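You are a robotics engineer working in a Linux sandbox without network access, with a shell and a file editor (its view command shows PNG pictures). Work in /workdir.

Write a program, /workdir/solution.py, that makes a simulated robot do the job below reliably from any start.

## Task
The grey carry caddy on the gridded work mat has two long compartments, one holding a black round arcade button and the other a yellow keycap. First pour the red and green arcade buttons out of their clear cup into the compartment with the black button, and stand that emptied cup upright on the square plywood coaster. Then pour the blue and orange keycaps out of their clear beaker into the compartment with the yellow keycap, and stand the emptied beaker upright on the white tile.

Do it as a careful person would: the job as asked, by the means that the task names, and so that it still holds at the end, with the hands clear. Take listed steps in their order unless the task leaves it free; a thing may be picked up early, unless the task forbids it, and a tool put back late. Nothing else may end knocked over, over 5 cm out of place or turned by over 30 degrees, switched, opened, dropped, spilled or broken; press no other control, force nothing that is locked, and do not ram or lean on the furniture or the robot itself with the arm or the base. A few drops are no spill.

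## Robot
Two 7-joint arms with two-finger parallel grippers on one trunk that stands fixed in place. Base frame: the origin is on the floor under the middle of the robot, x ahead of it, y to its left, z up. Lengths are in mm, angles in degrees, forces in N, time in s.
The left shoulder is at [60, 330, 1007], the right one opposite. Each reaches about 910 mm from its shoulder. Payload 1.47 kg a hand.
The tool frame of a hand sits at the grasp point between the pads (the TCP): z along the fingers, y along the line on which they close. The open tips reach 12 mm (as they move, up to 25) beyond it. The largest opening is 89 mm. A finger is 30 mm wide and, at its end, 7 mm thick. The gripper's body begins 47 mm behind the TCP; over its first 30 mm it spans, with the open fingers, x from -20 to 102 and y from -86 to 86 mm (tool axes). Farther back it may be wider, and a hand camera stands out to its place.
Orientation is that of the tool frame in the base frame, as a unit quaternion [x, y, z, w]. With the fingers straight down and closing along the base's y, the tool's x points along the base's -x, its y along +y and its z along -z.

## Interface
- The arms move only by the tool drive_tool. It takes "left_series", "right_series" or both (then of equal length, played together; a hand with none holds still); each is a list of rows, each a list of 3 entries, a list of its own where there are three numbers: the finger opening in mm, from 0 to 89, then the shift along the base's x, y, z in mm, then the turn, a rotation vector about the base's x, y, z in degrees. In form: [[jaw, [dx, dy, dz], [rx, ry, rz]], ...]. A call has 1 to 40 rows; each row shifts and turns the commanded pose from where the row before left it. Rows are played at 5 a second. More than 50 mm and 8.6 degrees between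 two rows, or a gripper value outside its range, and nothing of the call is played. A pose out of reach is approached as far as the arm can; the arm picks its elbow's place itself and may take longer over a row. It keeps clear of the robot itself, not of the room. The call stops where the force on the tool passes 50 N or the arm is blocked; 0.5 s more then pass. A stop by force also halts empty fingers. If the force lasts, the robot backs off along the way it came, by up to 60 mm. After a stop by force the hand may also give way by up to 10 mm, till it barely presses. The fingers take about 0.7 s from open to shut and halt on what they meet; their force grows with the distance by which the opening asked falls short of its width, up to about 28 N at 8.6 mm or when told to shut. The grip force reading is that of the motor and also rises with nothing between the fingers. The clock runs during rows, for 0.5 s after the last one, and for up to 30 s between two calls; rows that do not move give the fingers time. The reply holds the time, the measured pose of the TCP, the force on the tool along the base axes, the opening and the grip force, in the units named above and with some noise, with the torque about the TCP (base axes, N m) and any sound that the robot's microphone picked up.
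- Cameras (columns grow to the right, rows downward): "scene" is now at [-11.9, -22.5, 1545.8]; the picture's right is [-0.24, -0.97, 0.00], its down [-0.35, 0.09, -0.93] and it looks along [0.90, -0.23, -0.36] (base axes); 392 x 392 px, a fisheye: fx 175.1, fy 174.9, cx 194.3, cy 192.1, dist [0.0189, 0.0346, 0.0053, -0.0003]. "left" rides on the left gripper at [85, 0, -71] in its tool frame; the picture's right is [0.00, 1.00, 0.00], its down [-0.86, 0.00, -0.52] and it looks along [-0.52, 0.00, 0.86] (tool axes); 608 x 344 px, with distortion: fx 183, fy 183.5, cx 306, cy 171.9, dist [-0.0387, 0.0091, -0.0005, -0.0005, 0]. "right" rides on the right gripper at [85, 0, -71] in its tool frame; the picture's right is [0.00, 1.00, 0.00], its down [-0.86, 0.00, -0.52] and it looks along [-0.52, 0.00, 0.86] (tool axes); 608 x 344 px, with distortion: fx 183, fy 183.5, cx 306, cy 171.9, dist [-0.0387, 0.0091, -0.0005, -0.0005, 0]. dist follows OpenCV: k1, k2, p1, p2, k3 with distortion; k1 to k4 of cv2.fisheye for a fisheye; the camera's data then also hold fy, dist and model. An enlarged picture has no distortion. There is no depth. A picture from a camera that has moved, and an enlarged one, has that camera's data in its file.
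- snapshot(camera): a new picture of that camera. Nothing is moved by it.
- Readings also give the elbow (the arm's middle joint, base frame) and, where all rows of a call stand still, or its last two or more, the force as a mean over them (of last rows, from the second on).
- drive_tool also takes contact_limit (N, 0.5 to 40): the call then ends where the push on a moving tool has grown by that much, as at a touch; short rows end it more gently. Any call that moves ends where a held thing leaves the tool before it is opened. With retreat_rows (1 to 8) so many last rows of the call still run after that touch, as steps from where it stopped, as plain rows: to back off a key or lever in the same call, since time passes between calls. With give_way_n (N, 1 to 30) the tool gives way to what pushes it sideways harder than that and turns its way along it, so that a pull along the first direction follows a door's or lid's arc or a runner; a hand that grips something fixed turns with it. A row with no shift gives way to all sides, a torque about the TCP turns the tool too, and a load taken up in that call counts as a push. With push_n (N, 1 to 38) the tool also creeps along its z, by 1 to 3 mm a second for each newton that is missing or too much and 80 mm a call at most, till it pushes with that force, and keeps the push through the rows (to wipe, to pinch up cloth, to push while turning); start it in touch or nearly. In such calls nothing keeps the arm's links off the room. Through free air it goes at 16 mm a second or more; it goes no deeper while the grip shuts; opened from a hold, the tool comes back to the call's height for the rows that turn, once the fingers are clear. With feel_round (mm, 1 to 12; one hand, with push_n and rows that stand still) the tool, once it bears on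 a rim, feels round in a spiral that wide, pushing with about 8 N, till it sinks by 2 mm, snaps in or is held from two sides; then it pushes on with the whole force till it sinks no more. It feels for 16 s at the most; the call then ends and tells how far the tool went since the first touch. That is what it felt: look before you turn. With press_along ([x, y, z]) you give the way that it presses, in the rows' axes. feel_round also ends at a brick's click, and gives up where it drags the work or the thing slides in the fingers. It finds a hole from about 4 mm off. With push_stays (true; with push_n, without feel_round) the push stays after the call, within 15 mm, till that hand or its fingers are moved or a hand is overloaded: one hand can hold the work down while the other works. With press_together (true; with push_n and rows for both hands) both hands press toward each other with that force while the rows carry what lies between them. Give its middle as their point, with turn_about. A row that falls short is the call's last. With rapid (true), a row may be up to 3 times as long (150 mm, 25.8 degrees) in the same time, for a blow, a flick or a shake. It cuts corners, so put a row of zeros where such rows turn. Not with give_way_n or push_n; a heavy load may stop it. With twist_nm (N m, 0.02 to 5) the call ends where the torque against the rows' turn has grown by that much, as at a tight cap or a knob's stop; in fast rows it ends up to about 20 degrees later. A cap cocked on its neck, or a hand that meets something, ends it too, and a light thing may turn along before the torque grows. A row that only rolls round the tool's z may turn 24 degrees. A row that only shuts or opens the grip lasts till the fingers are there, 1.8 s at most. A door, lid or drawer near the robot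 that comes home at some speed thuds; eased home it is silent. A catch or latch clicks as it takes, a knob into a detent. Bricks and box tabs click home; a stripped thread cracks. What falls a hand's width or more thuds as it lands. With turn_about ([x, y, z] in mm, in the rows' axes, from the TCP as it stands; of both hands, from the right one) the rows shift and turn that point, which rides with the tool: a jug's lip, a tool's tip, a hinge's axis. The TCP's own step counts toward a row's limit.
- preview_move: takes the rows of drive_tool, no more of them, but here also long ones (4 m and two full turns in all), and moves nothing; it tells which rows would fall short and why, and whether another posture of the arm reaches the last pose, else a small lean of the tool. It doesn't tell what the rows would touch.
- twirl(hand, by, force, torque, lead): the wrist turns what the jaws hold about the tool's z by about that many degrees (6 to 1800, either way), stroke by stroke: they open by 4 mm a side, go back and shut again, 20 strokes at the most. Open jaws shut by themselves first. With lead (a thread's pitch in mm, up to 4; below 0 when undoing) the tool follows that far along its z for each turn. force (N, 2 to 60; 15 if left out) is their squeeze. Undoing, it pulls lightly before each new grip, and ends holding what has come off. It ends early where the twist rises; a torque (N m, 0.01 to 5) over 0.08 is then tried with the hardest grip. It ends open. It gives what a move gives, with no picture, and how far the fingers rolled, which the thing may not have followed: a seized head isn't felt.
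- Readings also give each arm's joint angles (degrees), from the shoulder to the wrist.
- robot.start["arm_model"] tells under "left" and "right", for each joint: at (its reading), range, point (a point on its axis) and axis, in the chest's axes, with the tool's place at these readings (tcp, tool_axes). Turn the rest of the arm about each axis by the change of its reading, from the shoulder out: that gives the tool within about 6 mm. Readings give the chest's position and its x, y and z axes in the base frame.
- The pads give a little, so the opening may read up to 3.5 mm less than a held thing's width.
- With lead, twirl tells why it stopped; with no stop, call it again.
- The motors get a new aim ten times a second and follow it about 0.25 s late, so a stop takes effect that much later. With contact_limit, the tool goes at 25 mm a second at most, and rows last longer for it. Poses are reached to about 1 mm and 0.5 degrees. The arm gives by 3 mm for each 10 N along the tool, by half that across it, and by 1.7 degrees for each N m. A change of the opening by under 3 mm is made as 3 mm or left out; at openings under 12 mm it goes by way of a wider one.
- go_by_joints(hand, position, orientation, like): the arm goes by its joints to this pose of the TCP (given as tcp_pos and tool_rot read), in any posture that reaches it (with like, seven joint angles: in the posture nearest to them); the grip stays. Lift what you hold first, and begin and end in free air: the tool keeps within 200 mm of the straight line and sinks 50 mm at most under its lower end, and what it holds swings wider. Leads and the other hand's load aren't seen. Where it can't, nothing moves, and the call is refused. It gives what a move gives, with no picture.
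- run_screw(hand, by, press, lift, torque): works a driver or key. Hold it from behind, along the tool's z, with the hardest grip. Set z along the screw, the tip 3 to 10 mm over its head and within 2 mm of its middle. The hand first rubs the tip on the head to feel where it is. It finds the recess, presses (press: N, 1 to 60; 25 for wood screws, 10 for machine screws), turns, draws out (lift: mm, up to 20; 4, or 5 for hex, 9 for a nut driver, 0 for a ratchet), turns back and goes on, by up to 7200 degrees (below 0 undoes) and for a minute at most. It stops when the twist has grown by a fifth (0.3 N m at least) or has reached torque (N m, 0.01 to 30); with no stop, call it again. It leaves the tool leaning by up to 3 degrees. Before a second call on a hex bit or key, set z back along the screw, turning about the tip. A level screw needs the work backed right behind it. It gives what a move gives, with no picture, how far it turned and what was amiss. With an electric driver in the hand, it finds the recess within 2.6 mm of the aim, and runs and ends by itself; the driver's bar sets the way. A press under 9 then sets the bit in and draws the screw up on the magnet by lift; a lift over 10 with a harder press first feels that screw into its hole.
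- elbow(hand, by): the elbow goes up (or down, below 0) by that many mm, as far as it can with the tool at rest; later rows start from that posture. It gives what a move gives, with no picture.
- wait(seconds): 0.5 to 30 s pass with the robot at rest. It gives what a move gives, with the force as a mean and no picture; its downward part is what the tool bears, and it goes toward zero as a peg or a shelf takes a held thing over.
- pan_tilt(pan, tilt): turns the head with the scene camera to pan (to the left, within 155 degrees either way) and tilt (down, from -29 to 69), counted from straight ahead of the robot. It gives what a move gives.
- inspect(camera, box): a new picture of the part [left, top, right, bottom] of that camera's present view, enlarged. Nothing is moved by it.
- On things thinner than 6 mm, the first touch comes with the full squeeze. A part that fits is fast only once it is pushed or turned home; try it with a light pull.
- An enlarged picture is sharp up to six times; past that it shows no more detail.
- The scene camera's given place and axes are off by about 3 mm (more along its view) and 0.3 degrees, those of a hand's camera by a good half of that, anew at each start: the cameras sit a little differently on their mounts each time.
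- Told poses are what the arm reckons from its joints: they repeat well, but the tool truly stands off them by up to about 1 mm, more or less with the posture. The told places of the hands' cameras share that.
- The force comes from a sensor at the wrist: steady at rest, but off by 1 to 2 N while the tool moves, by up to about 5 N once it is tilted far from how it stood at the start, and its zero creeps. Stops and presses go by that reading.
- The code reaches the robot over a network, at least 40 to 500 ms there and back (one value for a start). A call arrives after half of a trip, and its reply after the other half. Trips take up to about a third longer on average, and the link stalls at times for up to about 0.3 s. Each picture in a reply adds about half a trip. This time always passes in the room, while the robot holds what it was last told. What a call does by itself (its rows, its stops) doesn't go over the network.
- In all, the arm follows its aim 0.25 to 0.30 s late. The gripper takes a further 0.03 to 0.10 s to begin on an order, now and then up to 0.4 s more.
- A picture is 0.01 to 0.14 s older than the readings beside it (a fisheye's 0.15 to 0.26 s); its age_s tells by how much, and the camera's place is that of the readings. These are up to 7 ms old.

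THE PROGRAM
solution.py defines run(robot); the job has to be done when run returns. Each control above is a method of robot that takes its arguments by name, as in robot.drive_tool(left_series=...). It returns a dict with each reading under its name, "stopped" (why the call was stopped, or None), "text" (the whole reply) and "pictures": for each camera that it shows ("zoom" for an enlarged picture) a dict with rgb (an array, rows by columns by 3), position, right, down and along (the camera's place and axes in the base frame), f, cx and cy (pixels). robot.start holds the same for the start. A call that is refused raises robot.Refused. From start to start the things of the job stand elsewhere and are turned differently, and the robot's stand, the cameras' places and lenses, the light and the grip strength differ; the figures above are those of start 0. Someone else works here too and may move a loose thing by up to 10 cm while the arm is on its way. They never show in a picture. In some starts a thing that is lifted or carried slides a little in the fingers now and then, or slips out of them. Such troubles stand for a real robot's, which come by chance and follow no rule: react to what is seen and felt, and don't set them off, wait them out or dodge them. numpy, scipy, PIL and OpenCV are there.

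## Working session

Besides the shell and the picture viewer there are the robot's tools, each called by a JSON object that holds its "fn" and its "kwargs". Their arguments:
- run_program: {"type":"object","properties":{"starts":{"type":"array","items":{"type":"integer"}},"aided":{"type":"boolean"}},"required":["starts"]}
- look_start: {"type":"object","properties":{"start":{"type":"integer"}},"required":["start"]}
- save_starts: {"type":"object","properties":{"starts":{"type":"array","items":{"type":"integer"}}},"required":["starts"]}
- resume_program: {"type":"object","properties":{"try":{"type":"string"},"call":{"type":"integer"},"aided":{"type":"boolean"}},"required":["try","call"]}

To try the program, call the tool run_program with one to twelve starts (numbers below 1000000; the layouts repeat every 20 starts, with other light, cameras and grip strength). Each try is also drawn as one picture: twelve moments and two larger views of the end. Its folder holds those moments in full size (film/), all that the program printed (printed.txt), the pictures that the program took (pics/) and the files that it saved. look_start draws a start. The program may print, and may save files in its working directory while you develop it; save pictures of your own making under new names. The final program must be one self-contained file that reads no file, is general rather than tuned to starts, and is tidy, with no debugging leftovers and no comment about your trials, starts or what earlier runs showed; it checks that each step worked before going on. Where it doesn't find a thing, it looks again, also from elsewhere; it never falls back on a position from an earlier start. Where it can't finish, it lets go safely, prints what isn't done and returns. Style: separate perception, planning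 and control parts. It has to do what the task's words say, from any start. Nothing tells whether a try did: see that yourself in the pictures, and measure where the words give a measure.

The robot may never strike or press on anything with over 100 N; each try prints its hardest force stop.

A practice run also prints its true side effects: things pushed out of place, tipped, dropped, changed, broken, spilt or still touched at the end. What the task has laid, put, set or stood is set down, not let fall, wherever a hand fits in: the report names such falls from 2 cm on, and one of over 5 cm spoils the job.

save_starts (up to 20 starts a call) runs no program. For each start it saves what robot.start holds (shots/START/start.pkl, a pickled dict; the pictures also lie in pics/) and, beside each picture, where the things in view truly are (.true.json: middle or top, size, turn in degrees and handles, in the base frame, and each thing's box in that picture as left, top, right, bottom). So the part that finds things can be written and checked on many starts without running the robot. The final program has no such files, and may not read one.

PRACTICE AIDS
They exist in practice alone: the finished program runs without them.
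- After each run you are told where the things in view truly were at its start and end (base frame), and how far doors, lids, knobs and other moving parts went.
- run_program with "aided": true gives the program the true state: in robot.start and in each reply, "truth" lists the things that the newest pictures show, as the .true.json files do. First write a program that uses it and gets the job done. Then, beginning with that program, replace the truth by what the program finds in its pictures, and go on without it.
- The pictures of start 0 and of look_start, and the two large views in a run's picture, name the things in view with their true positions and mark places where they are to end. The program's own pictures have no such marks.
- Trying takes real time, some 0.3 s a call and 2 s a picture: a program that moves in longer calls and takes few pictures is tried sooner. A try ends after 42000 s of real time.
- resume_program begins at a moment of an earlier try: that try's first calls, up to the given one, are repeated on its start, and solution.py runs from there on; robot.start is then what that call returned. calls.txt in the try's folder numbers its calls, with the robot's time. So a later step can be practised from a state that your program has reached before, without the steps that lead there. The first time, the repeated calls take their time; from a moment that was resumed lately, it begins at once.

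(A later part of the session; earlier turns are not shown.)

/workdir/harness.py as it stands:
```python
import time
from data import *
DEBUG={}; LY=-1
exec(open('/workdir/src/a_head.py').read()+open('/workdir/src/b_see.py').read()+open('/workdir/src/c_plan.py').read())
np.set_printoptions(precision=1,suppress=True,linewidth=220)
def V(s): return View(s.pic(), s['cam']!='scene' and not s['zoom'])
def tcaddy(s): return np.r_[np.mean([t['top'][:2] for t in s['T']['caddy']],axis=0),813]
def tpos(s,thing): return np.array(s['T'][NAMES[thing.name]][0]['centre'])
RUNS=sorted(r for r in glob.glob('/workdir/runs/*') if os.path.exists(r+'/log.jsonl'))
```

```bash
cd /workdir; cat src/b_see.py
```

```text
# ======================================================================================
# Perception
# ======================================================================================

REACH_LOW, REACH_HIGH = np.array([300.0, -800.0]), np.array([1100.0, 800.0])
FINGER_ROW, PALM_ROW = 0.57, 0.86   # shares of a hand camera's picture above the fingers and above the palm
OUT_OF_SIGHT = -1000.0


def lattice(*ranges):
    return np.stack(np.meshgrid(*ranges, indexing="ij"), axis=-1).reshape(-1, len(ranges))


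def span(reach, step):
    return np.arange(-reach, reach + step / 2, step)


def ramp(values, start, width):
    return np.clip((values - start) / width, 0.0, 1.0)


def blurred(image, sigma):
    return cv2.GaussianBlur(image, (0, 0), sigma)


def slopes(image):
    """An image's derivatives along its columns and along its rows."""
    return cv2.Sobel(image, cv2.CV_32F, 1, 0, scale=0.125), cv2.Sobel(image, cv2.CV_32F, 0, 1, scale=0.125)


def white_balanced(rgb):
    """The picture with its greyish parts made grey."""
    low, high = rgb.min(axis=2), rgb.max(axis=2)
    greyish = rgb[(low > 0.8 * high) & (low > 60.0) & (high < 245.0)]
    if len(greyish) < 500:
        return rgb
    return rgb / np.median(greyish / greyish.mean(axis=1, keepdims=True), axis=0)


class View:
    """A picture together with the camera that took it."""

    def __init__(self, picture, on_hand=False):
        self.rgb = white_balanced(np.asarray(picture["rgb"], np.float32))
        self.eye = np.array(picture["position"], float)
        self.axes = np.column_stack([picture["right"], picture["down"], picture["along"]])
        self.focal = np.array([picture["f"], picture.get("fy", picture["f"])])
        self.middle = np.array([picture["cx"], picture["cy"]])
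        self.distortion = picture.get("dist", [0.0] * 5)
        rows = np.linspace(0.0, 1.0, len(self.rgb))[:, None] * np.full(self.rgb.shape[1], on_hand)
        self.free, self.off_palm = (rows < FINGER_ROW).astype(np.float32), (rows < PALM_ROW).astype(np.float32)
        self.shade = np.log(self.rgb.mean(axis=2) + 12.0)

    def project(self, points):
        """Pixels (column, row) of points; those out of sight land far outside the picture."""
        own = (points - self.eye) @ self.axes
        depth = np.maximum(own[..., 2], 1e-3)
        x, y = own[..., 0] / depth, own[..., 1] / depth
        square = np.minimum(x * x + y * y, 6.0)
        k1, k2, p1, p2, k3 = self.distortion
        gain = 1.0 + square * (k1 + square * (k2 + square * k3))
        bent = np.stack([x * gain + 2 * p1 * x * y + p2 * (square + 2 * x * x),
                         y * gain + 2 * p2 * x * y + p1 * (square + 2 * y * y)], axis=-1)
        return np.where(square[..., None] < 6.0, bent * self.focal + self.middle, OUT_OF_SIGHT).astype(np.float32)

    def box(self, points):
        """The part of the picture that holds the points."""
        pixels, size = self.project(points), self.rgb.shape[1::-1]
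        return np.clip([pixels.min(axis=0), pixels.max(axis=0)], 0, size).astype(int).ravel().tolist()

    def covered(self, points):
        """A mask of the part of the picture that the points span."""
        pixels, mask = self.project(points).astype(np.int32), np.zeros_like(self.free)
        in_sight = pixels[pixels[:, 0] != OUT_OF_SIGHT]
        return cv2.fillConvexPoly(mask, cv2.convexHull(in_sight), 1.0) if len(in_sight) else mask


def sampled(image, pixels):
    """An image's values at a table of pixels, zero outside it."""
    return cv2.remap(image, pixels, None, cv2.INTER_LINEAR, borderMode=cv2.BORDER_CONSTANT)


class Grid:
    """Level points at even spacing: x grows with the row and y with the column."""

    def __init__(self, z, step, near=None, reach=0.0):
        low, high = (REACH_LOW, REACH_HIGH) if near is None else (near[:2] - reach, near[:2] + reach)
        x, y = np.meshgrid(*(np.arange(low[k], high[k] + step / 2, step) for k in (0, 1)), indexing="ij")
        self.step, self.points = step, np.stack([x, y, np.full_like(x, z)], axis=-1)

    def seen_from_above(self, view, image, mask):
        """An image of the view, redrawn on the grid, and where that lies within the mask."""
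        pixels = view.project(self.points)
        valid = cv2.erode((sampled(mask, pixels) > 0.999).astype(np.float32), np.ones((5, 5), np.uint8))
        return cv2.remap(image, pixels, None, cv2.INTER_LINEAR, borderMode=cv2.BORDER_REPLICATE), valid

    def along_outline(self, image, offsets, weights=1.0):
        """For each grid point, the weighted mean of the image at the given level offsets from it."""
        half = int(np.abs(offsets).max() / self.step) + 1
        kernel = np.zeros((2 * half + 1, 2 * half + 1), np.float32)
        np.add.at(kernel, tuple(np.rint(offsets[:, :2] / self.step).astype(int).T + half), weights / len(offsets))
        return cv2.filter2D(image, -1, kernel, borderType=cv2.BORDER_CONSTANT)

    def best(self, scores):
        """The place and the value of the highest score."""
        return self.points[np.unravel_index(scores.argmax(), scores.shape)], float(scores.max())


# ---- the bench


def fine_pattern(grid, view):
    shade, valid = grid.seen_from_above(view, blurred(view.shade, grid.step / 5.0), view.free)
    detail = blurred(shade, 0.8) - blurred(shade, 2.5)
    return valid * detail / np.sqrt(blurred(detail * detail, 5.0) + 4e-4)


def find_table(pairs):
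    """The height of the bench: the level on which the two views of each pair show the same pattern."""
    def agreement(z, step):
        grid = Grid(z, step)
        return sum((fine_pattern(grid, first) * fine_pattern(grid, second)).mean() for first, second in pairs)

    rough = max(np.arange(600.0, 1000.0, 8.0), key=lambda z: agreement(z, 5.0))
    return float(max(rough + span(8.0, 1.0), key=lambda z: agreement(z, 2.5)))


# ---- the caddy


def rim_side(half_length, half_width):
    """Points along the side of the rim that lies `half_length` out along x, and the outward direction at each."""
    straight = half_width - Caddy.CORNER
    along = span(straight + Caddy.CORNER * np.pi / 4, 5.0)
    on_straight = np.clip(along, -straight, straight)
    angle = (along - on_straight) / Caddy.CORNER
    outward = np.column_stack([np.cos(angle), np.sin(angle)])
    return lattice([half_length - Caddy.CORNER], on_straight) + Caddy.CORNER * outward, outward


def turned(points, yaw):
    return points @ turn_matrix(yaw * UP)[:2, :2].T


def bright_lines(grid, view):
    """Narrow bright lines on the grid, as the cosine and sine of twice the direction across them."""
    shade, valid = grid.seen_from_above(view, view.shade, view.off_palm)
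    along_y, along_x = slopes(blurred(shade, 3.5 / grid.step))
    (xy, xx), yy = slopes(along_x), slopes(along_y)[0]
    lines = np.stack([yy - xx, -2 * xy]) * (4.0 / grid.step) ** 2
    return valid * (xx + yy < 0) * lines / (np.linalg.norm(lines, axis=0) + 0.03)


def match_rim(views, grid, yaws, known):
    """The best place, score and yaw. The sides' scores are multiplied, so that all four have to show."""
    def side_score(points, outward, out):
        offsets, (x, y) = turned(points, out), turned(outward, out).T
        score = grid.along_outline(cosines, offsets, x * x - y * y) + grid.along_outline(sines, offsets, 2 * x * y)
        return np.maximum(score, 0.0) + 0.02

    lines = np.mean([bright_lines(grid, view) for view in views], axis=0, dtype=np.float32)
    cosines, sines = (blurred(part, 0.7) for part in lines)
    sides = 2 * [rim_side(Caddy.HALF_LENGTH, Caddy.HALF_WIDTH), rim_side(Caddy.HALF_WIDTH, Caddy.HALF_LENGTH)]
    matches = []
    for yaw in yaws:
        scores = [side_score(*side, yaw + 90.0 * k) for k, side in enumerate(sides)]
        unmoved = known is not None and known.lies_at(grid.points, yaw)
        matches.append(grid.best(np.prod(scores, axis=0) ** 0.25 * (1.0 + 0.5 * unmoved)) + (yaw,))
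    return max(matches, key=lambda match: match[1])


def find_caddy(views, table, known=None):
    """The caddy, found by the bright bead of its rim: the known one unless it has clearly moved; None if not seen."""
    z = table + Caddy.RIM - 2.0
    centre, _, yaw = match_rim(views, Grid(z, 4.0), np.arange(-90.0, 90.0, 3.0), known)
    centre, score, yaw = match_rim(views, Grid(z, 2.0, centre, 240.0), yaw + span(2.0, 0.5), known)
    DEBUG['score'] = score
    if score < 0.22:
        return None
    return known if known is not None and known.lies_at(centre, yaw) else Caddy((centre[0], centre[1], table), yaw)


# ---- the pads


def pad_evidence(grid, view, pad):
    """On the grid: the direction in which it turns brighter, and how much it has the pad's colour."""
    rgb, valid = grid.seen_from_above(view, view.rgb, view.free)
    along_y, along_x = slopes(blurred(np.log(rgb[..., 0] + 12.0), 0.8))
    rise = np.stack([along_x, along_y])
    warmth = (rgb[..., 0] - rgb[..., 2]) / (rgb[..., 0] + 20.0)
    warm = ramp(warmth, 0.1, 0.1)
    colour = ramp(rgb[..., 0], 90.0, 40.0) * (warm if pad.colour == "wood" else 1.0 - warm)
    return valid * rise / (np.linalg.norm(rise, axis=0) + 0.08), valid * colour


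def match_pad(view, pad, caddy, grid, yaws):
    """The best place, score and yaw. The clearest side is left out, so that a mere edge or corner counts little."""
    rise, colour = pad_evidence(grid, view, pad)
    inside = cv2.blur(colour, (int(0.6 * pad.side / grid.step) | 1,) * 2)
    weight = (0.2 + 0.8 * inside) * (Caddy.beyond_rim(caddy.to_own(grid.points)) > 0.0)
    edge = pad.side * lattice((0.5,), span(0.46, 0.04))
    matches = []
    for yaw in yaws:
        sides = np.array([grid.along_outline(np.tensordot(-heading(out)[:2], rise, 1), turned(edge, out))
                          for out in yaw + np.arange(0.0, 360.0, 90.0)])
        edges = (sides.sum(axis=0) - sides.max(axis=0)) / 3
        matches.append(grid.best(edges * weight) + (yaw,))
    return max(matches, key=lambda match: match[1])


def find_pad(views, pad, caddy, near=None):
    """The middle of a pad's top, found as a bright square of its size and colour; None if it is not seen."""
    z, found = caddy.centre[2] + pad.thickness, []
    for view in views:
        centre, _, yaw = match_pad(view, pad, caddy, Grid(z, 4.0, near, 200.0), np.arange(0.0, 90.0, 5.0))
        found.append(match_pad(view, pad, caddy, Grid(z, 1.5, centre, pad.side), yaw + span(4.0, 1.0)))
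    centre, score, _ = max(found, key=lambda match: match[1])
    DEBUG['score'] = [round(f[1], 2) for f in found]
    expected = near is not None and level_gap(centre, near) < 25.0
    return centre if score > (0.2 if expected else 0.45) else None


# ---- the loose pieces

Colour = namedtuple("Colour", "hue spread saturation")
COLOURS = {"red": Colour(358.0, 16.0, 0.11), "green": Colour(128.0, 38.0, 0.09), "blue": Colour(230.0, 18.0, 0.27),
           "orange": Colour(16.0, 11.0, 0.36), "yellow": Colour(48.0, 12.0, 0.3)}


def colour_share(view, colour):
    """For each pixel, from 0 to 1: how clearly it has the colour."""
    hue, saturation, value = cv2.split(cv2.cvtColor(blurred(view.rgb, 0.7), cv2.COLOR_RGB2HSV))
    nearness = 1.0 - np.abs((hue - colour.hue + 180.0) % 360.0 - 180.0) / colour.spread
    return ramp(nearness, -0.2, 0.4) * ramp(saturation, colour.saturation, 0.1) * ramp(value, 35.0, 25.0)


def contents_evidence(view, vessel, grid):
    """For each of the vessel's pieces and each place of its foot, from 0 to 1: how clearly the piece shows in it."""
    size = int(2 * (vessel.foot - 6.0) / grid.step) | 1
    disc = cv2.getStructuringElement(cv2.MORPH_ELLIPSE, (size, size))
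    pixels = view.project(grid.points + vessel.piece_height * UP)
    evidence = []
    for colour in vessel.contents:
        share = sampled(colour_share(view, COLOURS[colour]) * view.free, pixels)
        spots = blurred(share, 4.0 / grid.step) - 1.5 * blurred(share, 22.0 / grid.step)
        evidence.append(cv2.dilate(np.clip(spots / 0.3, 0.0, 1.0), disc).ravel())
    return evidence


# ---- the vessels


def edge_field(view, sigma):
    """Edge strength from 0 to 1, as the cosine and sine of twice the direction across the edge."""
    across, down = slopes(blurred(np.log(view.rgb + 30.0), 0.6))
    xx, yy, xy = (blurred(product.mean(axis=2), sigma) for product in (across * across, down * down, across * down))
    energy = xx + yy + 1e-9
    strength = np.sqrt(energy) / (np.sqrt(energy) + 0.025)
    return np.stack([xx - yy, 2 * xy], axis=-1) * (view.off_palm * strength / energy)[..., None]


def vessel_outline(vessel, feet, axes, eye):
    """Points and directions of the lines that a vessel shows to an eye: its flanks, rim and foot."""
    feet, axes = np.broadcast_arrays(feet[:, None], axes[:, None])
    eye_height = np.sum((eye - feet) * axes, axis=-1, keepdims=True)
    sideways = eye - feet - eye_height * axes
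    front = unit(sideways)
    beside = np.cross(axes, front)
    flare = (vessel.rim - vessel.foot) / vessel.height
    cos = np.clip((vessel.foot + flare * eye_height) / np.linalg.norm(sideways, axis=-1, keepdims=True), -1.0, 1.0)
    heights = np.linspace(0.06, 0.94, 14)[:, None] * vessel.height
    lines = []
    for side in (-1.0, 1.0):
        out = cos * front + side * np.sqrt(1.0 - cos * cos) * beside
        lines.append((feet + heights * axes + (vessel.foot + flare * heights) * out, axes + flare * out))
    for height, radius, angle in ((vessel.height, vessel.rim, np.linspace(-np.pi, np.pi, 28, endpoint=False)),
                                  (0.5, vessel.foot, np.linspace(-1.1, 1.1, 16)),
                                  (3.0, vessel.foot - 2.0, np.pi + np.linspace(-1.1, 1.1, 10))):
        cos, sin = np.cos(angle)[:, None], np.sin(angle)[:, None]
        lines.append((feet + height * axes + radius * (cos * front + sin * beside), cos * beside - sin * front))
    lines = [np.broadcast_arrays(*line) for line in lines]
    return tuple(np.concatenate(part, axis=1) for part in zip(*lines))


def outline_scores(view, field, vessel, feet, axes=UP[None], foot_stress=0.0):
    """For each pose of the vessel: how well the picture's edges follow its outline, with a stress on the foot's end."""
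    points, directions = vessel_outline(vessel, feet, axes, view.eye)
    pixels = view.project(points)
    x, y = np.moveaxis(view.project(points + 0.5 * directions) - pixels, -1, 0)
    edges = sampled(field, pixels)
    follows = ((y * y - x * x) * edges[..., 0] - 2 * x * y * edges[..., 1]) / (x * x + y * y + 1e-9)
    levels = (points[0] - feet[0]) @ axes[0] / vessel.height
    return np.average(follows, axis=1, weights=1.0 + foot_stress * (1.0 - 2.0 * levels))


def fit_standing(views, vessel, feet, preference=0.0):
    """The foot, near one of the given ones and on its level, whose outline fits the views best, and its scores."""
    def scores(places, sigma):
        return np.array([outline_scores(view, edge_field(view, sigma), vessel, places) for view in views])

    rough = feet[np.argmax(scores(feet, 1.5).mean(axis=0) + preference)]
    nearby = rough + lattice(span(8.0, 1.0), span(8.0, 1.0), span(4.0, 2.0))
    fine = scores(nearby, 0.8)
    best = fine.mean(axis=0).argmax()
    return np.append(nearby[best, :2], rough[2]), fine[:, best]


def find_filled(views, vessel, table, near=None):
    """The middle of a standing vessel's foot, by the pieces in it and its outline; None if it is not seen."""
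    grid = Grid(table, 3.0, near, 150.0)
    feet = grid.points.reshape(-1, 3)
    pieces = np.array([contents_evidence(view, vessel, grid) for view in views])
    together = np.sqrt((pieces.mean(axis=0) + 0.02).prod(axis=0))
    likely = np.argsort(-together)[:600]
    foot, outline = fit_standing(views, vessel, feet[likely], 0.5 * together[likely])
    shown = pieces[..., np.linalg.norm(feet - foot, axis=1) < 12.0].max(axis=(0, 2)) > 0.4
    DEBUG['score'] = (round(float(pieces[..., np.linalg.norm(feet - foot, axis=1) < 12.0].max(axis=(0, 2)).min()), 2), round(float(outline.max()), 2))
    seen = (shown.all() and outline.max() > 0.2) or (shown.any() and near is not None and outline.max() > 0.33)
    return foot if seen else None


def find_standing(views, vessel, near, reach):
    """The middle of a standing vessel's foot, by its outline alone; None if it is not seen within the reach."""
    foot, outline = fit_standing(views, vessel, Grid(near[2], 3.0, near, reach).points.reshape(-1, 3))
    DEBUG['score'] = (1.0, round(float(outline.mean()), 2)); DEBUG['each'] = outline.round(2)
    return foot if outline.mean() > 0.32 else None


def find_lying(views, vessel, caddy, pad_place, near, reach):
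    """The pose of the foot of a vessel on its side, with x downward; None if it is not seen within the reach.

    Its ends are told apart by the taper, and by the thick foot showing more clearly than the thin rim.
    The pad is left out of the pictures, since its straight edges could pass for the vessel's flanks.
    """
    def best_fit(middles, azimuths, sigma):
        fields = [edge_field(view, sigma) * (1.0 - view.covered(circle(pad_place, 78.0)))[..., None] for view in views]
        fits = []
        for azimuth in azimuths:
            turn = turn_matrix(azimuth * UP) @ turn_matrix((0.0, 90.0 - taper, 0.0))
            feet = middles - vessel.height / 2 * turn[:, 2]
            scores = np.mean([outline_scores(view, field, vessel, feet, turn.T[2:], 0.7)
                              for view, field in zip(views, fields)], axis=0)
            fits.append((scores.max(), azimuth, middles[scores.argmax()], Pose(feet[scores.argmax()], turn)))
        DEBUG['score'] = (1.0, round(float(max(fits)[0]), 2)); DEBUG['both'] = [round(float(max(f)[0]), 2) for f in (fits[:9], fits[9:])]; DEBUG['az'] = float(max(fits)[1] % 360)
        return max(fits)

    taper = np.degrees(np.arctan((vessel.rim - vessel.foot) / vessel.height))
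    points = Grid(caddy.centre[2] + (vessel.rim + vessel.foot) / 2, 5.0, near, reach).points
    beside_caddy = points[Caddy.beyond_rim(caddy.to_own(points)) > 20.0]
    if not len(beside_caddy):
        return None
    _, azimuth, middle, _ = best_fit(beside_caddy, np.arange(0.0, 360.0, 10.0), 1.8)
    score, _, _, pose = best_fit(middle + lattice(span(9.0, 1.5), span(9.0, 1.5), span(4.0, 2.0)),
                                 azimuth + lattice((0.0, 180.0), span(8.0, 2.0)).sum(axis=1), 0.8)
    return pose if score > 0.34 else None


def find_hold(view, vessel, hand, hold):
    """The pose of the held vessel in the tool frame, which changes as it slides and swivels in the fingers."""
    usual = usual_hold(vessel)
    grip = usual.p + (vessel.height - GRIP_DEPTH) * usual.R[:, 2]
    change = np.zeros(4)
    for sigma, reaches, steps in ((1.5, (27.0, 2.0, 27.0, 20.0), (3.0, 2.0, 3.0, 2.5)),
                                  (0.8, (3.0, 1.0, 3.0, 3.0), (1.0, 1.0, 1.0, 1.0))):
        changes = change + lattice(*map(span, reaches, steps))
        turns = turn_matrix(changes[:, 3:] * (0.0, 1.0, 0.0))
        feet, axes = grip + changes[:, :3] + turns @ (usual.p - grip), turns @ usual.R[:, 2]
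        scores = outline_scores(view, edge_field(view, sigma), vessel, hand.p + feet @ hand.R.T, axes @ hand.R.T)
        slide, swivel = np.linalg.norm(feet - hold.p, axis=1), np.linalg.norm(axes - hold.R[:, 2], axis=1)
        best = np.argmax(scores - 0.002 * slide - 0.2 * swivel)
        change = changes[best]
    DEBUG['score'] = round(float(scores[best]), 2); DEBUG['change'] = change
    return Pose(feet[best], turns[best] @ usual.R)


def holds_pieces(view, vessel, load):
    """Whether a piece lies on the bottom of the upright vessel in the hand."""
    wall = vessel_rings(vessel, 24, (0.0, (vessel.piece_height + 8.0) / vessel.height)) * (0.85, 0.85, 1.0)
    bottom = view.covered(load.p + wall @ load.R.T)
    shares = [np.average(colour_share(view, COLOURS[colour]), weights=bottom) for colour in vessel.contents]
    DEBUG['share'] = np.round(shares, 3)
    return max(shares) > 0.012


# ---- what lies in the caddy


def on_floor(view, image, caddy, side):
    """An image of the view, redrawn on a compartment's floor with a pixel for each mm, where that is in sight."""
    own = lattice(span(162.0, 1.0), side * (58.0 + span(52.0, 1.0)), [Caddy.FLOOR + 8.0]).reshape(325, 105, 3)
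    eye = caddy.to_own(view.eye)
    at_rim = own + (eye - own) * (Caddy.RIM - own[..., 2:]) / (eye[2] - own[..., 2:])
    in_sight = (Caddy.beyond_rim(at_rim) < -Caddy.BEAD) & (side * at_rim[..., 1] > Caddy.DIVIDER_HALF_WIDTH)
    return sampled(image, view.project(caddy.to_base(own))), in_sight


def piece_evidence(view, caddy, side, colour):
    """From 0 to 1: how clearly a piece of the colour lies in a compartment."""
    if colour == "black":
        shade, in_sight = on_floor(view, view.shade, caddy, side)
        around = cv2.morphologyEx(blurred(shade, 2.0), cv2.MORPH_CLOSE, np.ones((41, 41), np.uint8))
        share = ramp(around - shade, 0.3, 0.3)
    else:
        against_grey = COLOURS[colour]._replace(saturation=0.18)
        share, in_sight = on_floor(view, colour_share(view, against_grey), caddy, side)
    return float(blurred(share * in_sight, 5.0).max())


def find_black_side(views, caddy):
    """The side (1 or -1) with the black button, the yellow keycap being on the other; None if unclear."""
    def evidence(side, colour):
        return max(piece_evidence(view, caddy, side, colour) for view in views)

    lead = sum(side * (evidence(side, "black") - evidence(side, "yellow")) for side in (1, -1))
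    DEBUG['score'] = round(lead, 2)
    return int(np.sign(lead)) if abs(lead) > 0.6 else None
```

```bash
cd /workdir; ls runs | tail -30; ls runs/031_start2 runs/031_start6; cat sl.sh; cat showlog.py; cat runs/031_start2/printed.txt | head -30; sed -n 55,125p runs/031_start2/calls.txt | cut -c1-160
```

```text
029_start102
029_start14
029_start26
029_start52
029_start53
029_start59
029_start62
029_start74
030_start100
030_start89
030_start90
030_start91
030_start92
030_start93
030_start94
030_start95
030_start96
030_start97
030_start98
030_start99
031_start0
031_start11
031_start13
031_start18
031_start2
031_start21
031_start5
031_start6
031_start8
031_start95
runs/031_start2:
calls.txt
film
film.png
log.jsonl
pics
printed.txt
solution.py

runs/031_start6:
calls.txt
film
film.png
log.jsonl
pics
printed.txt
solution.py
#!/bin/bash
python3 showlog.py $@ | grep -v "preview\|pan_tilt" | sed -E 's/(advance|collect):[0-9]+>//; s/>move:[0-9]+//; s/:[0-9]+//g; s/<genexpr>>//; s/\[-?[0-9]+(, -?[0-9]+){6}\]//; s/drive_tool //; s/; the commanded pose is now the measured one//; s/ None \[\]//' | cut -c1-200
import sys,json,numpy as np
for l in open(sys.argv[1]+'/log.jsonl'):
    d=json.loads(l)
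    if len(sys.argv)>2 and not (int(sys.argv[2])<=d['n']<=int(sys.argv[3])): continue
    st='>'.join(s for s in d['stack'] if s.split(':')[0] not in ('run','call','drive','do'))
    if d['call']=='see': print('   see',d['fn'],d['what'],np.round(d['result'],1) if isinstance(d['result'],(list,float)) else d['result'],d['debug']); continue
    if d['call'] in('snapshot','inspect'): continue
    if 'refused' in d: print(d['n'],d['call'],st,'REFUSED',d['refused']); continue
    h='left' if 'left_series' in d['args'] or d['args'].get('hand')=='left' or d['args'].get('camera')=='left' else 'right'
    if d['call']=='preview_move': print(d['n'],'preview',st,' '.join(d['extra'])[:150]); continue
    print(d['n'],d['call'],st,h[0],d.get('time_s'),d.get(h+'_tcp_pos'),np.round(d.get(h+'_joint angles',[])).astype(int).tolist(),d.get(h+'_opening'),d.get(h+'_wrist_force'),d.get('stopped'),[e[:120] for e in d['extra'] if e and not e.startswith(('truth','picture'))][:3])
Trying again, because the beaker is no longer between the fingers.
Trying again, because there is no free way for the left hand.
Trying again, because there is no free way for the left hand.
Trying again, because there is no free way for the left hand.
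Trying again, because there is no free way for the left hand.
Trying again, because there is no free way for the left hand.
Trying again, because there is no free way for the left hand.
Trying again, because there is no free way for the left hand.
Trying again, because there is no free way for the left hand.
Trying again, because there is no free way for the left hand.
Trying again, because there is no free way for the left hand.
Trying again, because there is no free way for the left hand.
Giving up, because there is no free way for the left hand.
The left hand stays where it is, because there is no free way for the left hand.
Not done: pouring the beaker into the compartment with the yellow piece.
Not done: standing the beaker on the tile.
55 136.4 s snapshot
56 139.1 s drive_tool
57 139.1 s snapshot
58 142.2 s drive_tool
59 142.2 s snapshot
60 143.9 s drive_tool
61 145.5 s drive_tool
62 145.6 s snapshot
63 148.0 s preview_move
64 149.5 s drive_tool
65 151.1 s drive_tool
66 153.1 s drive_tool
67 153.9 s drive_tool
68 155.6 s go_by_joints
69 156.6 s pan_tilt
70 156.7 s inspect
71 156.8 s snapshot
72 156.9 s snapshot
73 162.8 s preview_move
74 166.6 s drive_tool
75 166.6 s snapshot
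76 166.8 s inspect
77 167.1 s preview_move
78 168.5 s drive_tool
79 168.5 s snapshot
80 168.7 s inspect
81 169.0 s preview_move
82 172.0 s drive_tool
83 172.1 s snapshot
84 172.2 s inspect
85 172.6 s preview_move
86 177.2 s drive_tool
87 177.2 s snapshot
88 177.4 s inspect
89 207.4 s preview_move
90 210.5 s drive_tool
91 210.6 s snapshot
92 210.7 s inspect
93 211.0 s preview_move
94 212.4 s drive_tool
95 212.5 s snapshot
96 212.6 s inspect
97 213.0 s preview_move
98 216.0 s drive_tool
99 216.0 s snapshot
100 216.2 s inspect
101 216.5 s preview_move
102 221.3 s drive_tool
103 221.4 s snapshot
104 221.5 s inspect
105 234.9 s drive_tool
106 237.4 s go_by_joints
107 243.0 s drive_tool
108 244.9 s preview_move
109 249.1 s drive_tool
110 254.0 s drive_tool
111 255.6 s drive_tool
112 257.7 s drive_tool
113 258.1 s preview_move
114 258.2 s preview_move
115 258.3 s preview_move
116 258.3 s preview_move
117 258.4 s preview_move
118 258.4 s preview_move
119 258.5 s preview_move
120 258.5 s preview_move
121 258.9 s preview_move
122 259.0 s preview_move
123 259.0 s preview_move
124 259.1 s preview_move
125 259.1 s preview_move
```

```bash
cd /workdir; python3 showlog.py runs/031_start2 60 124 | cut -c1-260; cat data.py; cat rehearse.py | head -50
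```

```text
60 drive_tool advance:1314>pick_up:1205>grip:995>set_jaw:989 l 143.9 [667.5, 72.8, 886.6] [11, 26, 11, 108, 70, 19, 84] 69.5 [1.2, 0.8, 1.1] None []
61 drive_tool advance:1314>pick_up:1207>follow:959>move:950 l 145.5 [667.3, 72.4, 926.1] [13, 22, 9, 108, 63, 22, 92] 69.5 [1.1, 0.6, -0.7] None []
   see find_hold ['beaker'] [47.4 -1.  52.6] {'score': 0.58, 'change': [-3.0, -1.0, -2.0, 1.0]}
63 preview advance:1316>pour:1244>bring_over:1224>reachable:973 every row is in reach
64 drive_tool advance:1316>pour:1244>bring_over:1225>carry:1215>follow:959>move:950 l 149.5 [667.9, 72.6, 1046.5] [16, 13, 3, 103, 46, 33, 113] 52.7 [1.2, 0.8, 0.5] stopped in row 4 (left hand): the held thing left the tool; the commanded pose is now the measu
65 drive_tool recover:1327>withdraw:1354>let_go:1003>set_jaw:989 l 151.1 [668.0, 72.7, 1046.4] [16, 13, 3, 103, 46, 33, 113] 88.8 [1.1, 0.9, 0.2] None []
66 drive_tool recover:1327>withdraw:1354>let_go:1006>move:950 l 153.1 [622.8, 132.6, 1120.9] [12, -1, 0, 108, 42, 44, 115] 88.8 [1.0, 1.0, 0.5] None []
67 drive_tool recover:1327>withdraw:1355>park:1126>move:950 l 153.9 [623.3, 132.7, 1141.7] [12, -1, -1, 106, 40, 47, 118] 88.8 [0.7, 0.8, 0.4] None []
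68 go_by_joints recover:1327>withdraw:1355>park:1128>go_by_joints:978 l 155.6 [500.1, 380.1, 1202.4] [-9, -9, 0, 90, 6, 90, 146] 88.8 [0.8, 0.8, 0.5] None []
69 pan_tilt recover:1328>locate_caddy:1059>search:1051>overview:1039 r 156.6 [499.8, -380.4, 1202.0] [-13, -9, 3, 90, 6, 91, 145] 88.8 [-0.6, -0.2, -0.3] None []
   see find_caddy [] [ 704. -190.  812.    0.] {'score': 0.4432728588581085}
73 preview advance:1314>pick_up:1202>retrieve:1193>find_loose:1164>close_views:1096>reachable:973 every row is in reach
74 drive_tool advance:1314>pick_up:1202>retrieve:1193>find_loose:1164>close_views:1099>follow:959>move:950 l 166.6 [615.3, 86.2, 1024.8] [8, 11, 17, 101, -5, 49, 152] 88.8 [0.8, 0.7, 0.8] None []
77 preview advance:1314>pick_up:1202>retrieve:1193>find_loose:1164>close_views:1096>reachable:973 every row is in reach
78 drive_tool advance:1314>pick_up:1202>retrieve:1193>find_loose:1164>close_views:1099>follow:959>move:950 l 168.5 [634.7, 56.1, 1030.1] [13, 26, 20, 75, -18, 72, 147] 88.8 [0.4, 0.8, 0.8] None []
81 preview advance:1314>pick_up:1202>retrieve:1193>find_loose:1164>close_views:1096>reachable:973 every row is in reach
82 drive_tool advance:1314>pick_up:1202>retrieve:1193>find_loose:1164>close_views:1099>follow:959>move:950 l 172.0 [599.0, 52.8, 1019.4] [94, 32, -76, 100, 22, 51, 175] 88.8 [0.5, 1.1, 0.8] None []
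85 preview advance:1314>pick_up:1202>retrieve:1193>find_loose:1164>close_views:1096>reachable:973 every row is in reach
86 drive_tool advance:1314>pick_up:1202>retrieve:1193>find_loose:1164>close_views:1099>follow:959>move:950 l 177.2 [630.6, 144.5, 1013.3] [53, 17, -49, 100, 44, 60, 46] 88.8 [0.5, 0.7, 0.0] None []
   see find_standing ['beaker'] None {'score': [1.0, 0.16], 'each': [0.11, 0.3, 0.11, 0.12]}
   see find_lying ['beaker'] [702.6  77.3 847. ] {'score': [1.0, 0.53], 'both': [0.53, 0.43], 'az': 10.0}
89 preview advance:1314>pick_up:1202>retrieve:1193>find_loose:1173>close_views:1096>reachable:973 every row is in reach
90 drive_tool advance:1314>pick_up:1202>retrieve:1193>find_loose:1173>close_views:1099>follow:959>move:950 l 210.5 [694.2, 101.9, 1026.1] [61, 38, -60, 79, 39, 63, 128] 88.8 [0.9, 0.7, 0.0] None []
93 preview advance:1314>pick_up:1202>retrieve:1193>find_loose:1173>close_views:1096>reachable:973 every row is in reach
94 drive_tool advance:1314>pick_up:1202>retrieve:1193>find_loose:1173>close_views:1099>follow:959>move:950 l 212.4 [716.1, 70.3, 1032.0] [39, 56, -51, 34, 35, 90, 128] 88.8 [0.5, 0.8, 1.0] None []
97 preview advance:1314>pick_up:1202>retrieve:1193>find_loose:1173>close_views:1096>reachable:973 every row is in reach
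98 drive_tool advance:1314>pick_up:1202>retrieve:1193>find_loose:1173>close_views:1099>follow:959>move:950 l 216.0 [678.5, 65.3, 1020.9] [75, 47, -73, 81, 37, 61, 169] 88.8 [0.9, 0.8, 0.5] None []
101 preview advance:1314>pick_up:1202>retrieve:1193>find_loose:1173>close_views:1096>reachable:973 every row is in reach
102 drive_tool advance:1314>pick_up:1202>retrieve:1193>find_loose:1173>close_views:1099>follow:959>move:950 l 221.3 [706.8, 158.2, 1015.5] [37, 32, -41, 79, 49, 68, 49] 88.8 [0.9, 0.8, 0.2] None []
   see find_lying ['beaker'] [702.6  78.8 849. ] {'score': [1.0, 0.52], 'both': [0.52, 0.43], 'az': 10.0}
105 drive_tool advance:1314>pick_up:1202>retrieve:1195>park:1126>move:950 l 234.9 [706.5, 158.9, 1141.8] [28, 34, -40, 54, 46, 86, 60] 88.8 [0.7, 0.5, 0.0] None []
106 go_by_joints advance:1314>pick_up:1202>retrieve:1195>park:1128>go_by_joints:978 l 237.4 [499.4, 380.0, 1201.8] [-12, -9, 2, 91, 6, 90, 146] 88.8 [0.5, 0.8, 0.1] None []
107 drive_tool advance:1314>pick_up:1202>retrieve:1197>stand_up:1181>centre_wrist:985>follow:959>move:950 l 243.0 [500.4, 379.8, 1201.7] [-1, -10, -7, 91, 4, 90, 1] 88.8 [0.5, 0.6, 0.3] None []
108 preview advance:1314>pick_up:1202>retrieve:1197>stand_up:1183>reachable:973 every row is in reach
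109 drive_tool advance:1314>pick_up:1202>retrieve:1197>stand_up:1184>follow:959>move:950 l 249.1 [763.9, 123.7, 956.2] [10, 60, 4, 30, 13, 82, 21] 88.8 [1.1, 0.6, 0.6] None []
110 drive_tool advance:1314>pick_up:1202>retrieve:1197>stand_up:1185>feel_way:967>follow:959>move:950 l 254.0 [770.6, 93.0, 854.5] [12, 64, 4, 39, 14, 69, 20] 88.8 [1.0, 0.8, -0.1] None []
111 drive_tool advance:1314>pick_up:1202>retrieve:1197>stand_up:1186>grip:995>set_jaw:989 l 255.6 [770.7, 92.8, 854.8] [12, 65, 4, 39, 13, 69, 20] 69.5 [0.6, 0.7, -0.1] None []
112 drive_tool advance:1314>pick_up:1202>retrieve:1197>stand_up:1188>follow:959>move:950 l 257.7 [769.9, 93.7, 914.8] [13, 70, 5, 19, 11, 82, 24] 69.3 [0.7, 0.8, -1.0] None []
113 preview advance:1314>pick_up:1202>retrieve:1197>stand_up:1189>withdraw:1350>reachable:973 left hand would fall short: row 1 (row 1: the arm is stretched; short by 48.0 mm and 0.0 degrees; another posture of the arm reaches the last pose)
114 preview advance:1314>pick_up:1202>retrieve:1197>stand_up:1189>withdraw:1350>reachable:973 left hand would fall short: row 1 (row 1: the arm is stretched; short by 48.0 mm and 0.0 degrees; another posture of the arm reaches the last pose)
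115 preview advance:1314>pick_up:1202>retrieve:1197>stand_up:1189>withdraw:1350>reachable:973 left hand would fall short: row 1 (row 1: the arm is stretched; short by 48.0 mm and 0.0 degrees; another posture of the arm reaches the last pose)
116 preview advance:1314>pick_up:1202>retrieve:1197>stand_up:1189>withdraw:1350>reachable:973 left hand would fall short: row 1 (row 1: the arm is stretched; short by 48.0 mm and 0.0 degrees; another posture of the arm reaches the last pose)
117 preview advance:1314>pick_up:1202>retrieve:1197>stand_up:1189>withdraw:1350>reachable:973 left hand would fall short: row 1 (row 1: the arm is stretched; short by 48.0 mm and 0.0 degrees; another posture of the arm reaches the last pose)
118 preview advance:1314>pick_up:1202>retrieve:1197>stand_up:1189>withdraw:1350>reachable:973 left hand would fall short: row 1 (row 1: the arm is stretched; short by 48.0 mm and 0.0 degrees; another posture of the arm reaches the last pose)
119 preview advance:1314>pick_up:1202>retrieve:1197>stand_up:1189>withdraw:1350>reachable:973 left hand would fall short: row 1 (row 1: the arm is stretched; short by 48.0 mm and 0.0 degrees; another posture of the arm reaches the last pose)
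120 preview advance:1314>pick_up:1202>retrieve:1197>stand_up:1189>withdraw:1350>reachable:973 left hand would fall short: row 1 (row 1: the arm is stretched; short by 48.0 mm and 0.0 degrees; another posture of the arm reaches the last pose)
121 preview recover:1327>withdraw:1350>reachable:973 left hand would fall short: row 1 (row 1: the arm is stretched; short by 48.0 mm and 0.0 degrees; another posture of the arm reaches the last pose)
122 preview recover:1327>withdraw:1350>reachable:973 left hand would fall short: row 1 (row 1: the arm is stretched; short by 48.0 mm and 0.0 degrees; another posture of the arm reaches the last pose)
123 preview recover:1327>withdraw:1350>reachable:973 left hand would fall short: row 1 (row 1: the arm is stretched; short by 48.0 mm and 0.0 degrees; another posture of the arm reaches the last pose)
124 preview recover:1327>withdraw:1350>reachable:973 left hand would fall short: row 1 (row 1: the arm is stretched; short by 48.0 mm and 0.0 degrees; another posture of the arm reaches the last pose)
import json,glob,os,numpy as np
from PIL import Image
from scipy.spatial.transform import Rotation as Rot
NAMES = {'cup':'empty measuring cup','beaker':'lab beaker','coaster':'plywood coaster','tile':'transfer tile'}
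class Shot(dict):
    def pic(s):
        d=json.load(open(s['path']+'.json')); d['rgb']=np.array(Image.open(s['path']+'.png').convert('RGB'))
        for k in ('position','right','down','along'): d[k]=np.array(d[k])
        return d
def shots(run):
    files=sorted(f[:-4] for f in glob.glob(run+'/pics/*.png') if not os.path.basename(f).startswith('000') and os.path.exists(f[:-4]+'.json'))
    out=[]; state={}; T={}
    for l in open(run+'/log.jsonl'):
        d=json.loads(l); state.update({k:v for k,v in d.items() if k.startswith(('left_','right_','time'))})
        fresh={}
        for t in d.get('truth') or []: fresh.setdefault(t['name'],[]).append(t)
        for k,v in fresh.items():
            if k!='caddy' or len(v)==2: T[k]=v
        for c in d.get('cams',[]):
            if len(out)>=len(files): break
            st=[s.split(':')[0] for s in d['stack']]
            out.append(Shot(path=files[len(out)],n=d['n'],cam=d['args']['camera'],zoom=c=='zoom',stack=st,lines=d['stack'],state=dict(state),T=dict(T),fresh=fresh,run=run))
    return out
def tool(s,h=None):
    h=h or s['cam']; return np.array(s['state'][h+'_tcp_pos']),Rot.from_quat(s['state'][h+'_tool_rot']).as_matrix()
import sys,pickle; sys.path.insert(0,'/workdir')
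from harness import *
seen=set()
for r in sorted(glob.glob('/workdir/runs/*/log.jsonl'),reverse=True):
    st=int(r.split('start')[1].split('/')[0])
    if st%20 in seen: continue
    L=[json.loads(l) for l in open(r)]
    if any('recover' in ' '.join(d['stack']) for d in L) or len(L)<110: continue
    seen.add(st%20)
    start=pickle.load(open(f'/workdir/shots/{st%20}/start.pkl','rb'))
    sc=Scene(); state={}; out=[]; done=set()
    for d in L:
        state.update({k:v for k,v in d.items() if k.startswith(('left_','right_'))})
        if d['call']=='see' and d['result'] is not None:
            if d['fn']=='find_table': sc.table=d['result']
            if d['fn']=='find_caddy': sc.caddy=Caddy(d['result'][:3],d['result'][3])
            if d['fn']=='find_pad': sc.pads[d['what'][0]]=np.array(d['result'])
        if d['call']=='preview_move' and 'args' in d:
            stack=' '.join(d['stack']); side='left' if 'left_series' in d['args'] else 'right'
            if 'bring_over' not in stack or side in done: continue
            done.add(side)
            ves,pad=(CUP,'coaster') if side=='right' else (BEAKER,'tile')
            pose=Pose(np.array(state[side+'_tcp_pos']),Rotation.from_quat(state[side+'_tool_rot']).as_matrix())
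            arm=Arm(start,side); hold=usual_hold(ves); balls=load_balls(ves,hold)
            slid=load_balls(ves,Pose(hold.p-(35-0.22*ves.height)*hold.R[:,2],hold.R))
            def gap(first,path,b):
                P,T=fine_steps([[first]+path],5.0); return sc.clearance(placed_balls(b,P,T)).min()
            pl=Planner(arm,sc,pose,state[side+'_joint angles'],balls)
            path=pl.to_pour(ves,hold,-1 if side=='right' else 1,125)[0]
            J=pl.joints[None]; P,T=fine_steps([[pose]+path[:3]])
            for k in range(P.shape[1]): J=arm.toward(J,P[:,k],T[:,k])[0]
            back=Planner(arm,sc,path[2],np.degrees(J[0]),balls).to_set_down(hold,sc.pads[pad])[0]
            lips=[(q.p+q.R@(hold.p+ves.height*hold.R[:,2]))[2]-sc.table for q in path[2:]]
            out.append(f"{ves.name[0]} in {gap(pose,path[:3],slid):4.0f} tip {gap(path[2],path[3:],slid):4.0f} out {gap(path[2],back[:-1],balls):3.0f}/{gap(path[2],back[:-1],slid):4.0f} mouth {np.array(lips).round().astype(int)}")
    print(f'{st:4d}',' | '.join(out))
```

```bash
cd /workdir; python3 showlog.py runs/031_start6 20 70 | cut -c1-260; ls runs/031_start6/pics | head -50; cat runs/031_start6/printed.txt | head
```

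```text
   see find_hold ['cup'] [45.4  1.  47.4] {'score': 0.47, 'change': [3.0, 1.0, -1.0, 0.0]}
21 preview advance:1316>pour:1244>bring_over:1224>reachable:973 every row is in reach
22 drive_tool advance:1316>pour:1244>bring_over:1225>carry:1215>follow:959>move:950 r 55.1 [570.2, -282.0, 1039.6] [8, -12, -11, 130, 50, 41, 97] 73.6 [-0.2, 0.6, -0.1] None []
   see find_hold ['cup'] [45.2  1.  46.7] {'score': 0.44, 'change': [2.0, 1.0, -1.0, 1.0]}
24 pan_tilt advance:1316>pour:1244>bring_over:1225>carry:1217>locate_caddy:1059>search:1051>overview:1039 r 57.6 [570.3, -282.2, 1039.3] [8, -12, -11, 130, 50, 41, 97] 73.6 [-0.3, 0.6, -0.7] None []
   see find_caddy [] [620.  -2. 811.   0.] {'score': 0.7870737612247467}
27 drive_tool advance:1316>pour:1244>bring_over:1225>carry:1215>follow:959>move:950 r 65.9 [621.9, -69.4, 1039.1] [18, 6, 2, 113, 49, 32, 109] 73.6 [-0.1, 0.4, -0.3] None []
   see find_hold ['cup'] [46.2  1.  44.7] {'score': 0.4, 'change': [3.0, 1.0, -3.0, 1.0]}
29 pan_tilt advance:1316>pour:1244>bring_over:1225>carry:1217>locate_caddy:1059>search:1051>overview:1039 r 68.2 [621.7, -69.8, 1039.2] [18, 6, 2, 113, 49, 32, 109] 73.6 [-0.2, 0.4, -0.2] None []
   see find_caddy [] [620.  -2. 811.   0.] {'score': 0.7134807854890823}
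32 drive_tool advance:1316>pour:1244>tip:1232>follow:959>move:950 r 81.7 [584.2, -75.0, 1001.8] [14, 3, 4, 138, 146, 54, -115] 73.6 [-0.6, 1.8, 1.8] None ['heard: thud, thud']
33 drive_tool advance:1316>pour:1244>tip:1232>follow:959>move:950 r 82.7 [579.4, -76.6, 1001.8] [14, 4, 4, 140, 150, 59, -124] 73.6 [-0.7, 1.9, 1.9] None []
34 wait advance:1316>pour:1244>tip:1235 r 84.3 [579.4, -76.3, 1001.8] [14, 4, 4, 140, 150, 60, -124] 73.6 [-0.9, 2.3, 1.7] None []
35 drive_tool advance:1316>pour:1244>tip:1240>follow:959>move:950 r 90.5 [621.8, -68.5, 1039.6] [17, 5, 4, 115, 56, 30, 97] 58.0 [-0.3, 0.8, 0.0] stopped in row 28 (right hand): the held thing left the tool; the commanded pose is now the measured one ['heard: 
36 drive_tool recover:1327>withdraw:1354>let_go:1003>set_jaw:989 r 92.1 [621.9, -68.8, 1039.5] [17, 5, 4, 115, 56, 30, 97] 88.8 [-0.3, 0.8, -0.1] None []
37 drive_tool recover:1327>withdraw:1354>let_go:1006>move:950 r 94.3 [576.0, -131.7, 1110.0] [12, -10, 0, 120, 49, 41, 102] 88.8 [0.0, 1.0, 0.3] None []
38 drive_tool recover:1327>withdraw:1355>park:1126>move:950 r 95.3 [576.3, -132.0, 1141.6] [12, -10, 0, 116, 46, 45, 106] 88.8 [-0.2, 0.8, 0.1] None []
39 go_by_joints recover:1327>withdraw:1355>park:1128>go_by_joints:978 r 97.1 [500.1, -380.6, 1201.9] [-10, -9, 0, 90, 6, 90, 146] 88.8 [-0.4, 0.2, -0.2] None []
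40 pan_tilt recover:1328>locate_caddy:1059>search:1051>overview:1039 r 98.2 [500.1, -380.5, 1201.9] [-10, -9, 0, 90, 6, 90, 146] 88.8 [-0.2, 0.5, -0.1] None []
   see find_caddy [] [620.  -2. 811.   0.] {'score': 0.6656385809183121}
44 preview advance:1314>pick_up:1202>retrieve:1193>find_loose:1164>close_views:1096>reachable:973 every row is in reach
45 drive_tool advance:1314>pick_up:1202>retrieve:1193>find_loose:1164>close_views:1099>follow:959>move:950 r 107.0 [571.3, -88.0, 1024.2] [6, 3, 20, 111, -2, 47, 151] 88.8 [-0.3, 0.4, 0.1] None []
48 preview advance:1314>pick_up:1202>retrieve:1193>find_loose:1164>close_views:1096>reachable:973 every row is in reach
49 drive_tool advance:1314>pick_up:1202>retrieve:1193>find_loose:1164>close_views:1099>follow:959>move:950 r 109.0 [621.4, -77.0, 1034.0] [9, 26, 19, 74, -6, 77, 153] 88.8 [0.0, -0.2, 0.6] None []
52 preview advance:1314>pick_up:1202>retrieve:1193>find_loose:1164>close_views:1096>reachable:973 every row is in reach
53 drive_tool advance:1314>pick_up:1202>retrieve:1193>find_loose:1164>close_views:1099>follow:959>move:950 r 113.5 [569.2, 9.9, 1004.6] [91, 60, -84, 76, 30, 80, 175] 88.8 [-1.7, 0.9, 1.0] None []
56 preview advance:1314>pick_up:1202>retrieve:1193>find_loose:1164>close_views:1096>reachable:973 every row is in reach
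57 drive_tool advance:1314>pick_up:1202>retrieve:1193>find_loose:1164>close_views:1099>follow:959>move:950 r 119.4 [626.6, -135.1, 1020.5] [53, 32, -59, 83, 50, 84, 81] 88.8 [0.4, 0.0, -0.2] None []
   see find_standing ['cup'] [619.5 -59.7 811. ] {'score': [1.0, 0.47], 'each': [0.59, 0.58, 0.41, 0.29]}
60 drive_tool advance:1314>pick_up:1202>retrieve:1195>park:1126>move:950 r 124.1 [626.4, -135.1, 1141.9] [41, 32, -55, 58, 50, 102, 91] 88.8 [0.6, -0.1, -0.5] None []
61 go_by_joints advance:1314>pick_up:1202>retrieve:1195>park:1128>go_by_joints:978 r 126.3 [499.6, -380.2, 1202.1] [-11, -9, 1, 91, 6, 90, 146] 88.8 [0.0, 0.1, -0.4] None []
62 pan_tilt recover:1328>locate_caddy:1059>search:1051>overview:1039 r 127.7 [499.9, -380.0, 1201.9] [-11, -9, 1, 90, 6, 90, 146] 88.8 [-0.2, 0.2, -0.2] None []
   see find_caddy [] [620.  -2. 811.   0.] {'score': 0.6653269976377487}
66 preview advance:1314>pick_up:1202>retrieve:1193>find_loose:1164>close_views:1096>reachable:973 every row is in reach
67 drive_tool advance:1314>pick_up:1202>retrieve:1193>find_loose:1164>close_views:1099>follow:959>move:950 r 137.3 [566.3, -80.9, 1025.0] [5, 3, 22, 111, -2, 47, 150] 88.8 [-0.2, 0.2, 0.0] None []
70 preview advance:1314>pick_up:1202>retrieve:1193>find_loose:1164>close_views:1096>reachable:973 every row is in reach
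000_left.json
000_left.png
000_right.json
000_right.png
000_scene.json
000_scene.png
003_left.json
003_left.png
005_left.json
005_left.png
008_right.json
008_right.png
010_right.json
010_right.png
013_zoom.json
013_zoom.png
017_right.json
017_right.png
020_right.json
020_right.png
022_right.json
022_right.png
026_right.json
026_right.png
030_right.json
030_right.png
032_zoom.json
032_zoom.png
033_left.json
033_left.png
036_right.json
036_right.png
038_zoom.json
038_zoom.png
039_left.json
039_left.png
052_zoom.json
052_zoom.png
053_left.json
053_left.png
054_right.json
054_right.png
058_right.json
058_right.png
059_zoom.json
059_zoom.png
062_right.json
062_right.png
063_zoom.json
063_zoom.png
Trying again, because the cup is no longer between the fingers.
Trying again, because there is no free way for the right hand.
Trying again, because there is no free way for the right hand.
Trying again, because there is no free way for the right hand.
Trying again, because there is no free way for the right hand.
Trying again, because there is no free way for the right hand.
Trying again, because there is no free way for the right hand.
Trying again, because there is no free way for the right hand.
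Trying again, because there is no free way for the right hand.
Trying again, because there is no free way for the right hand.
```

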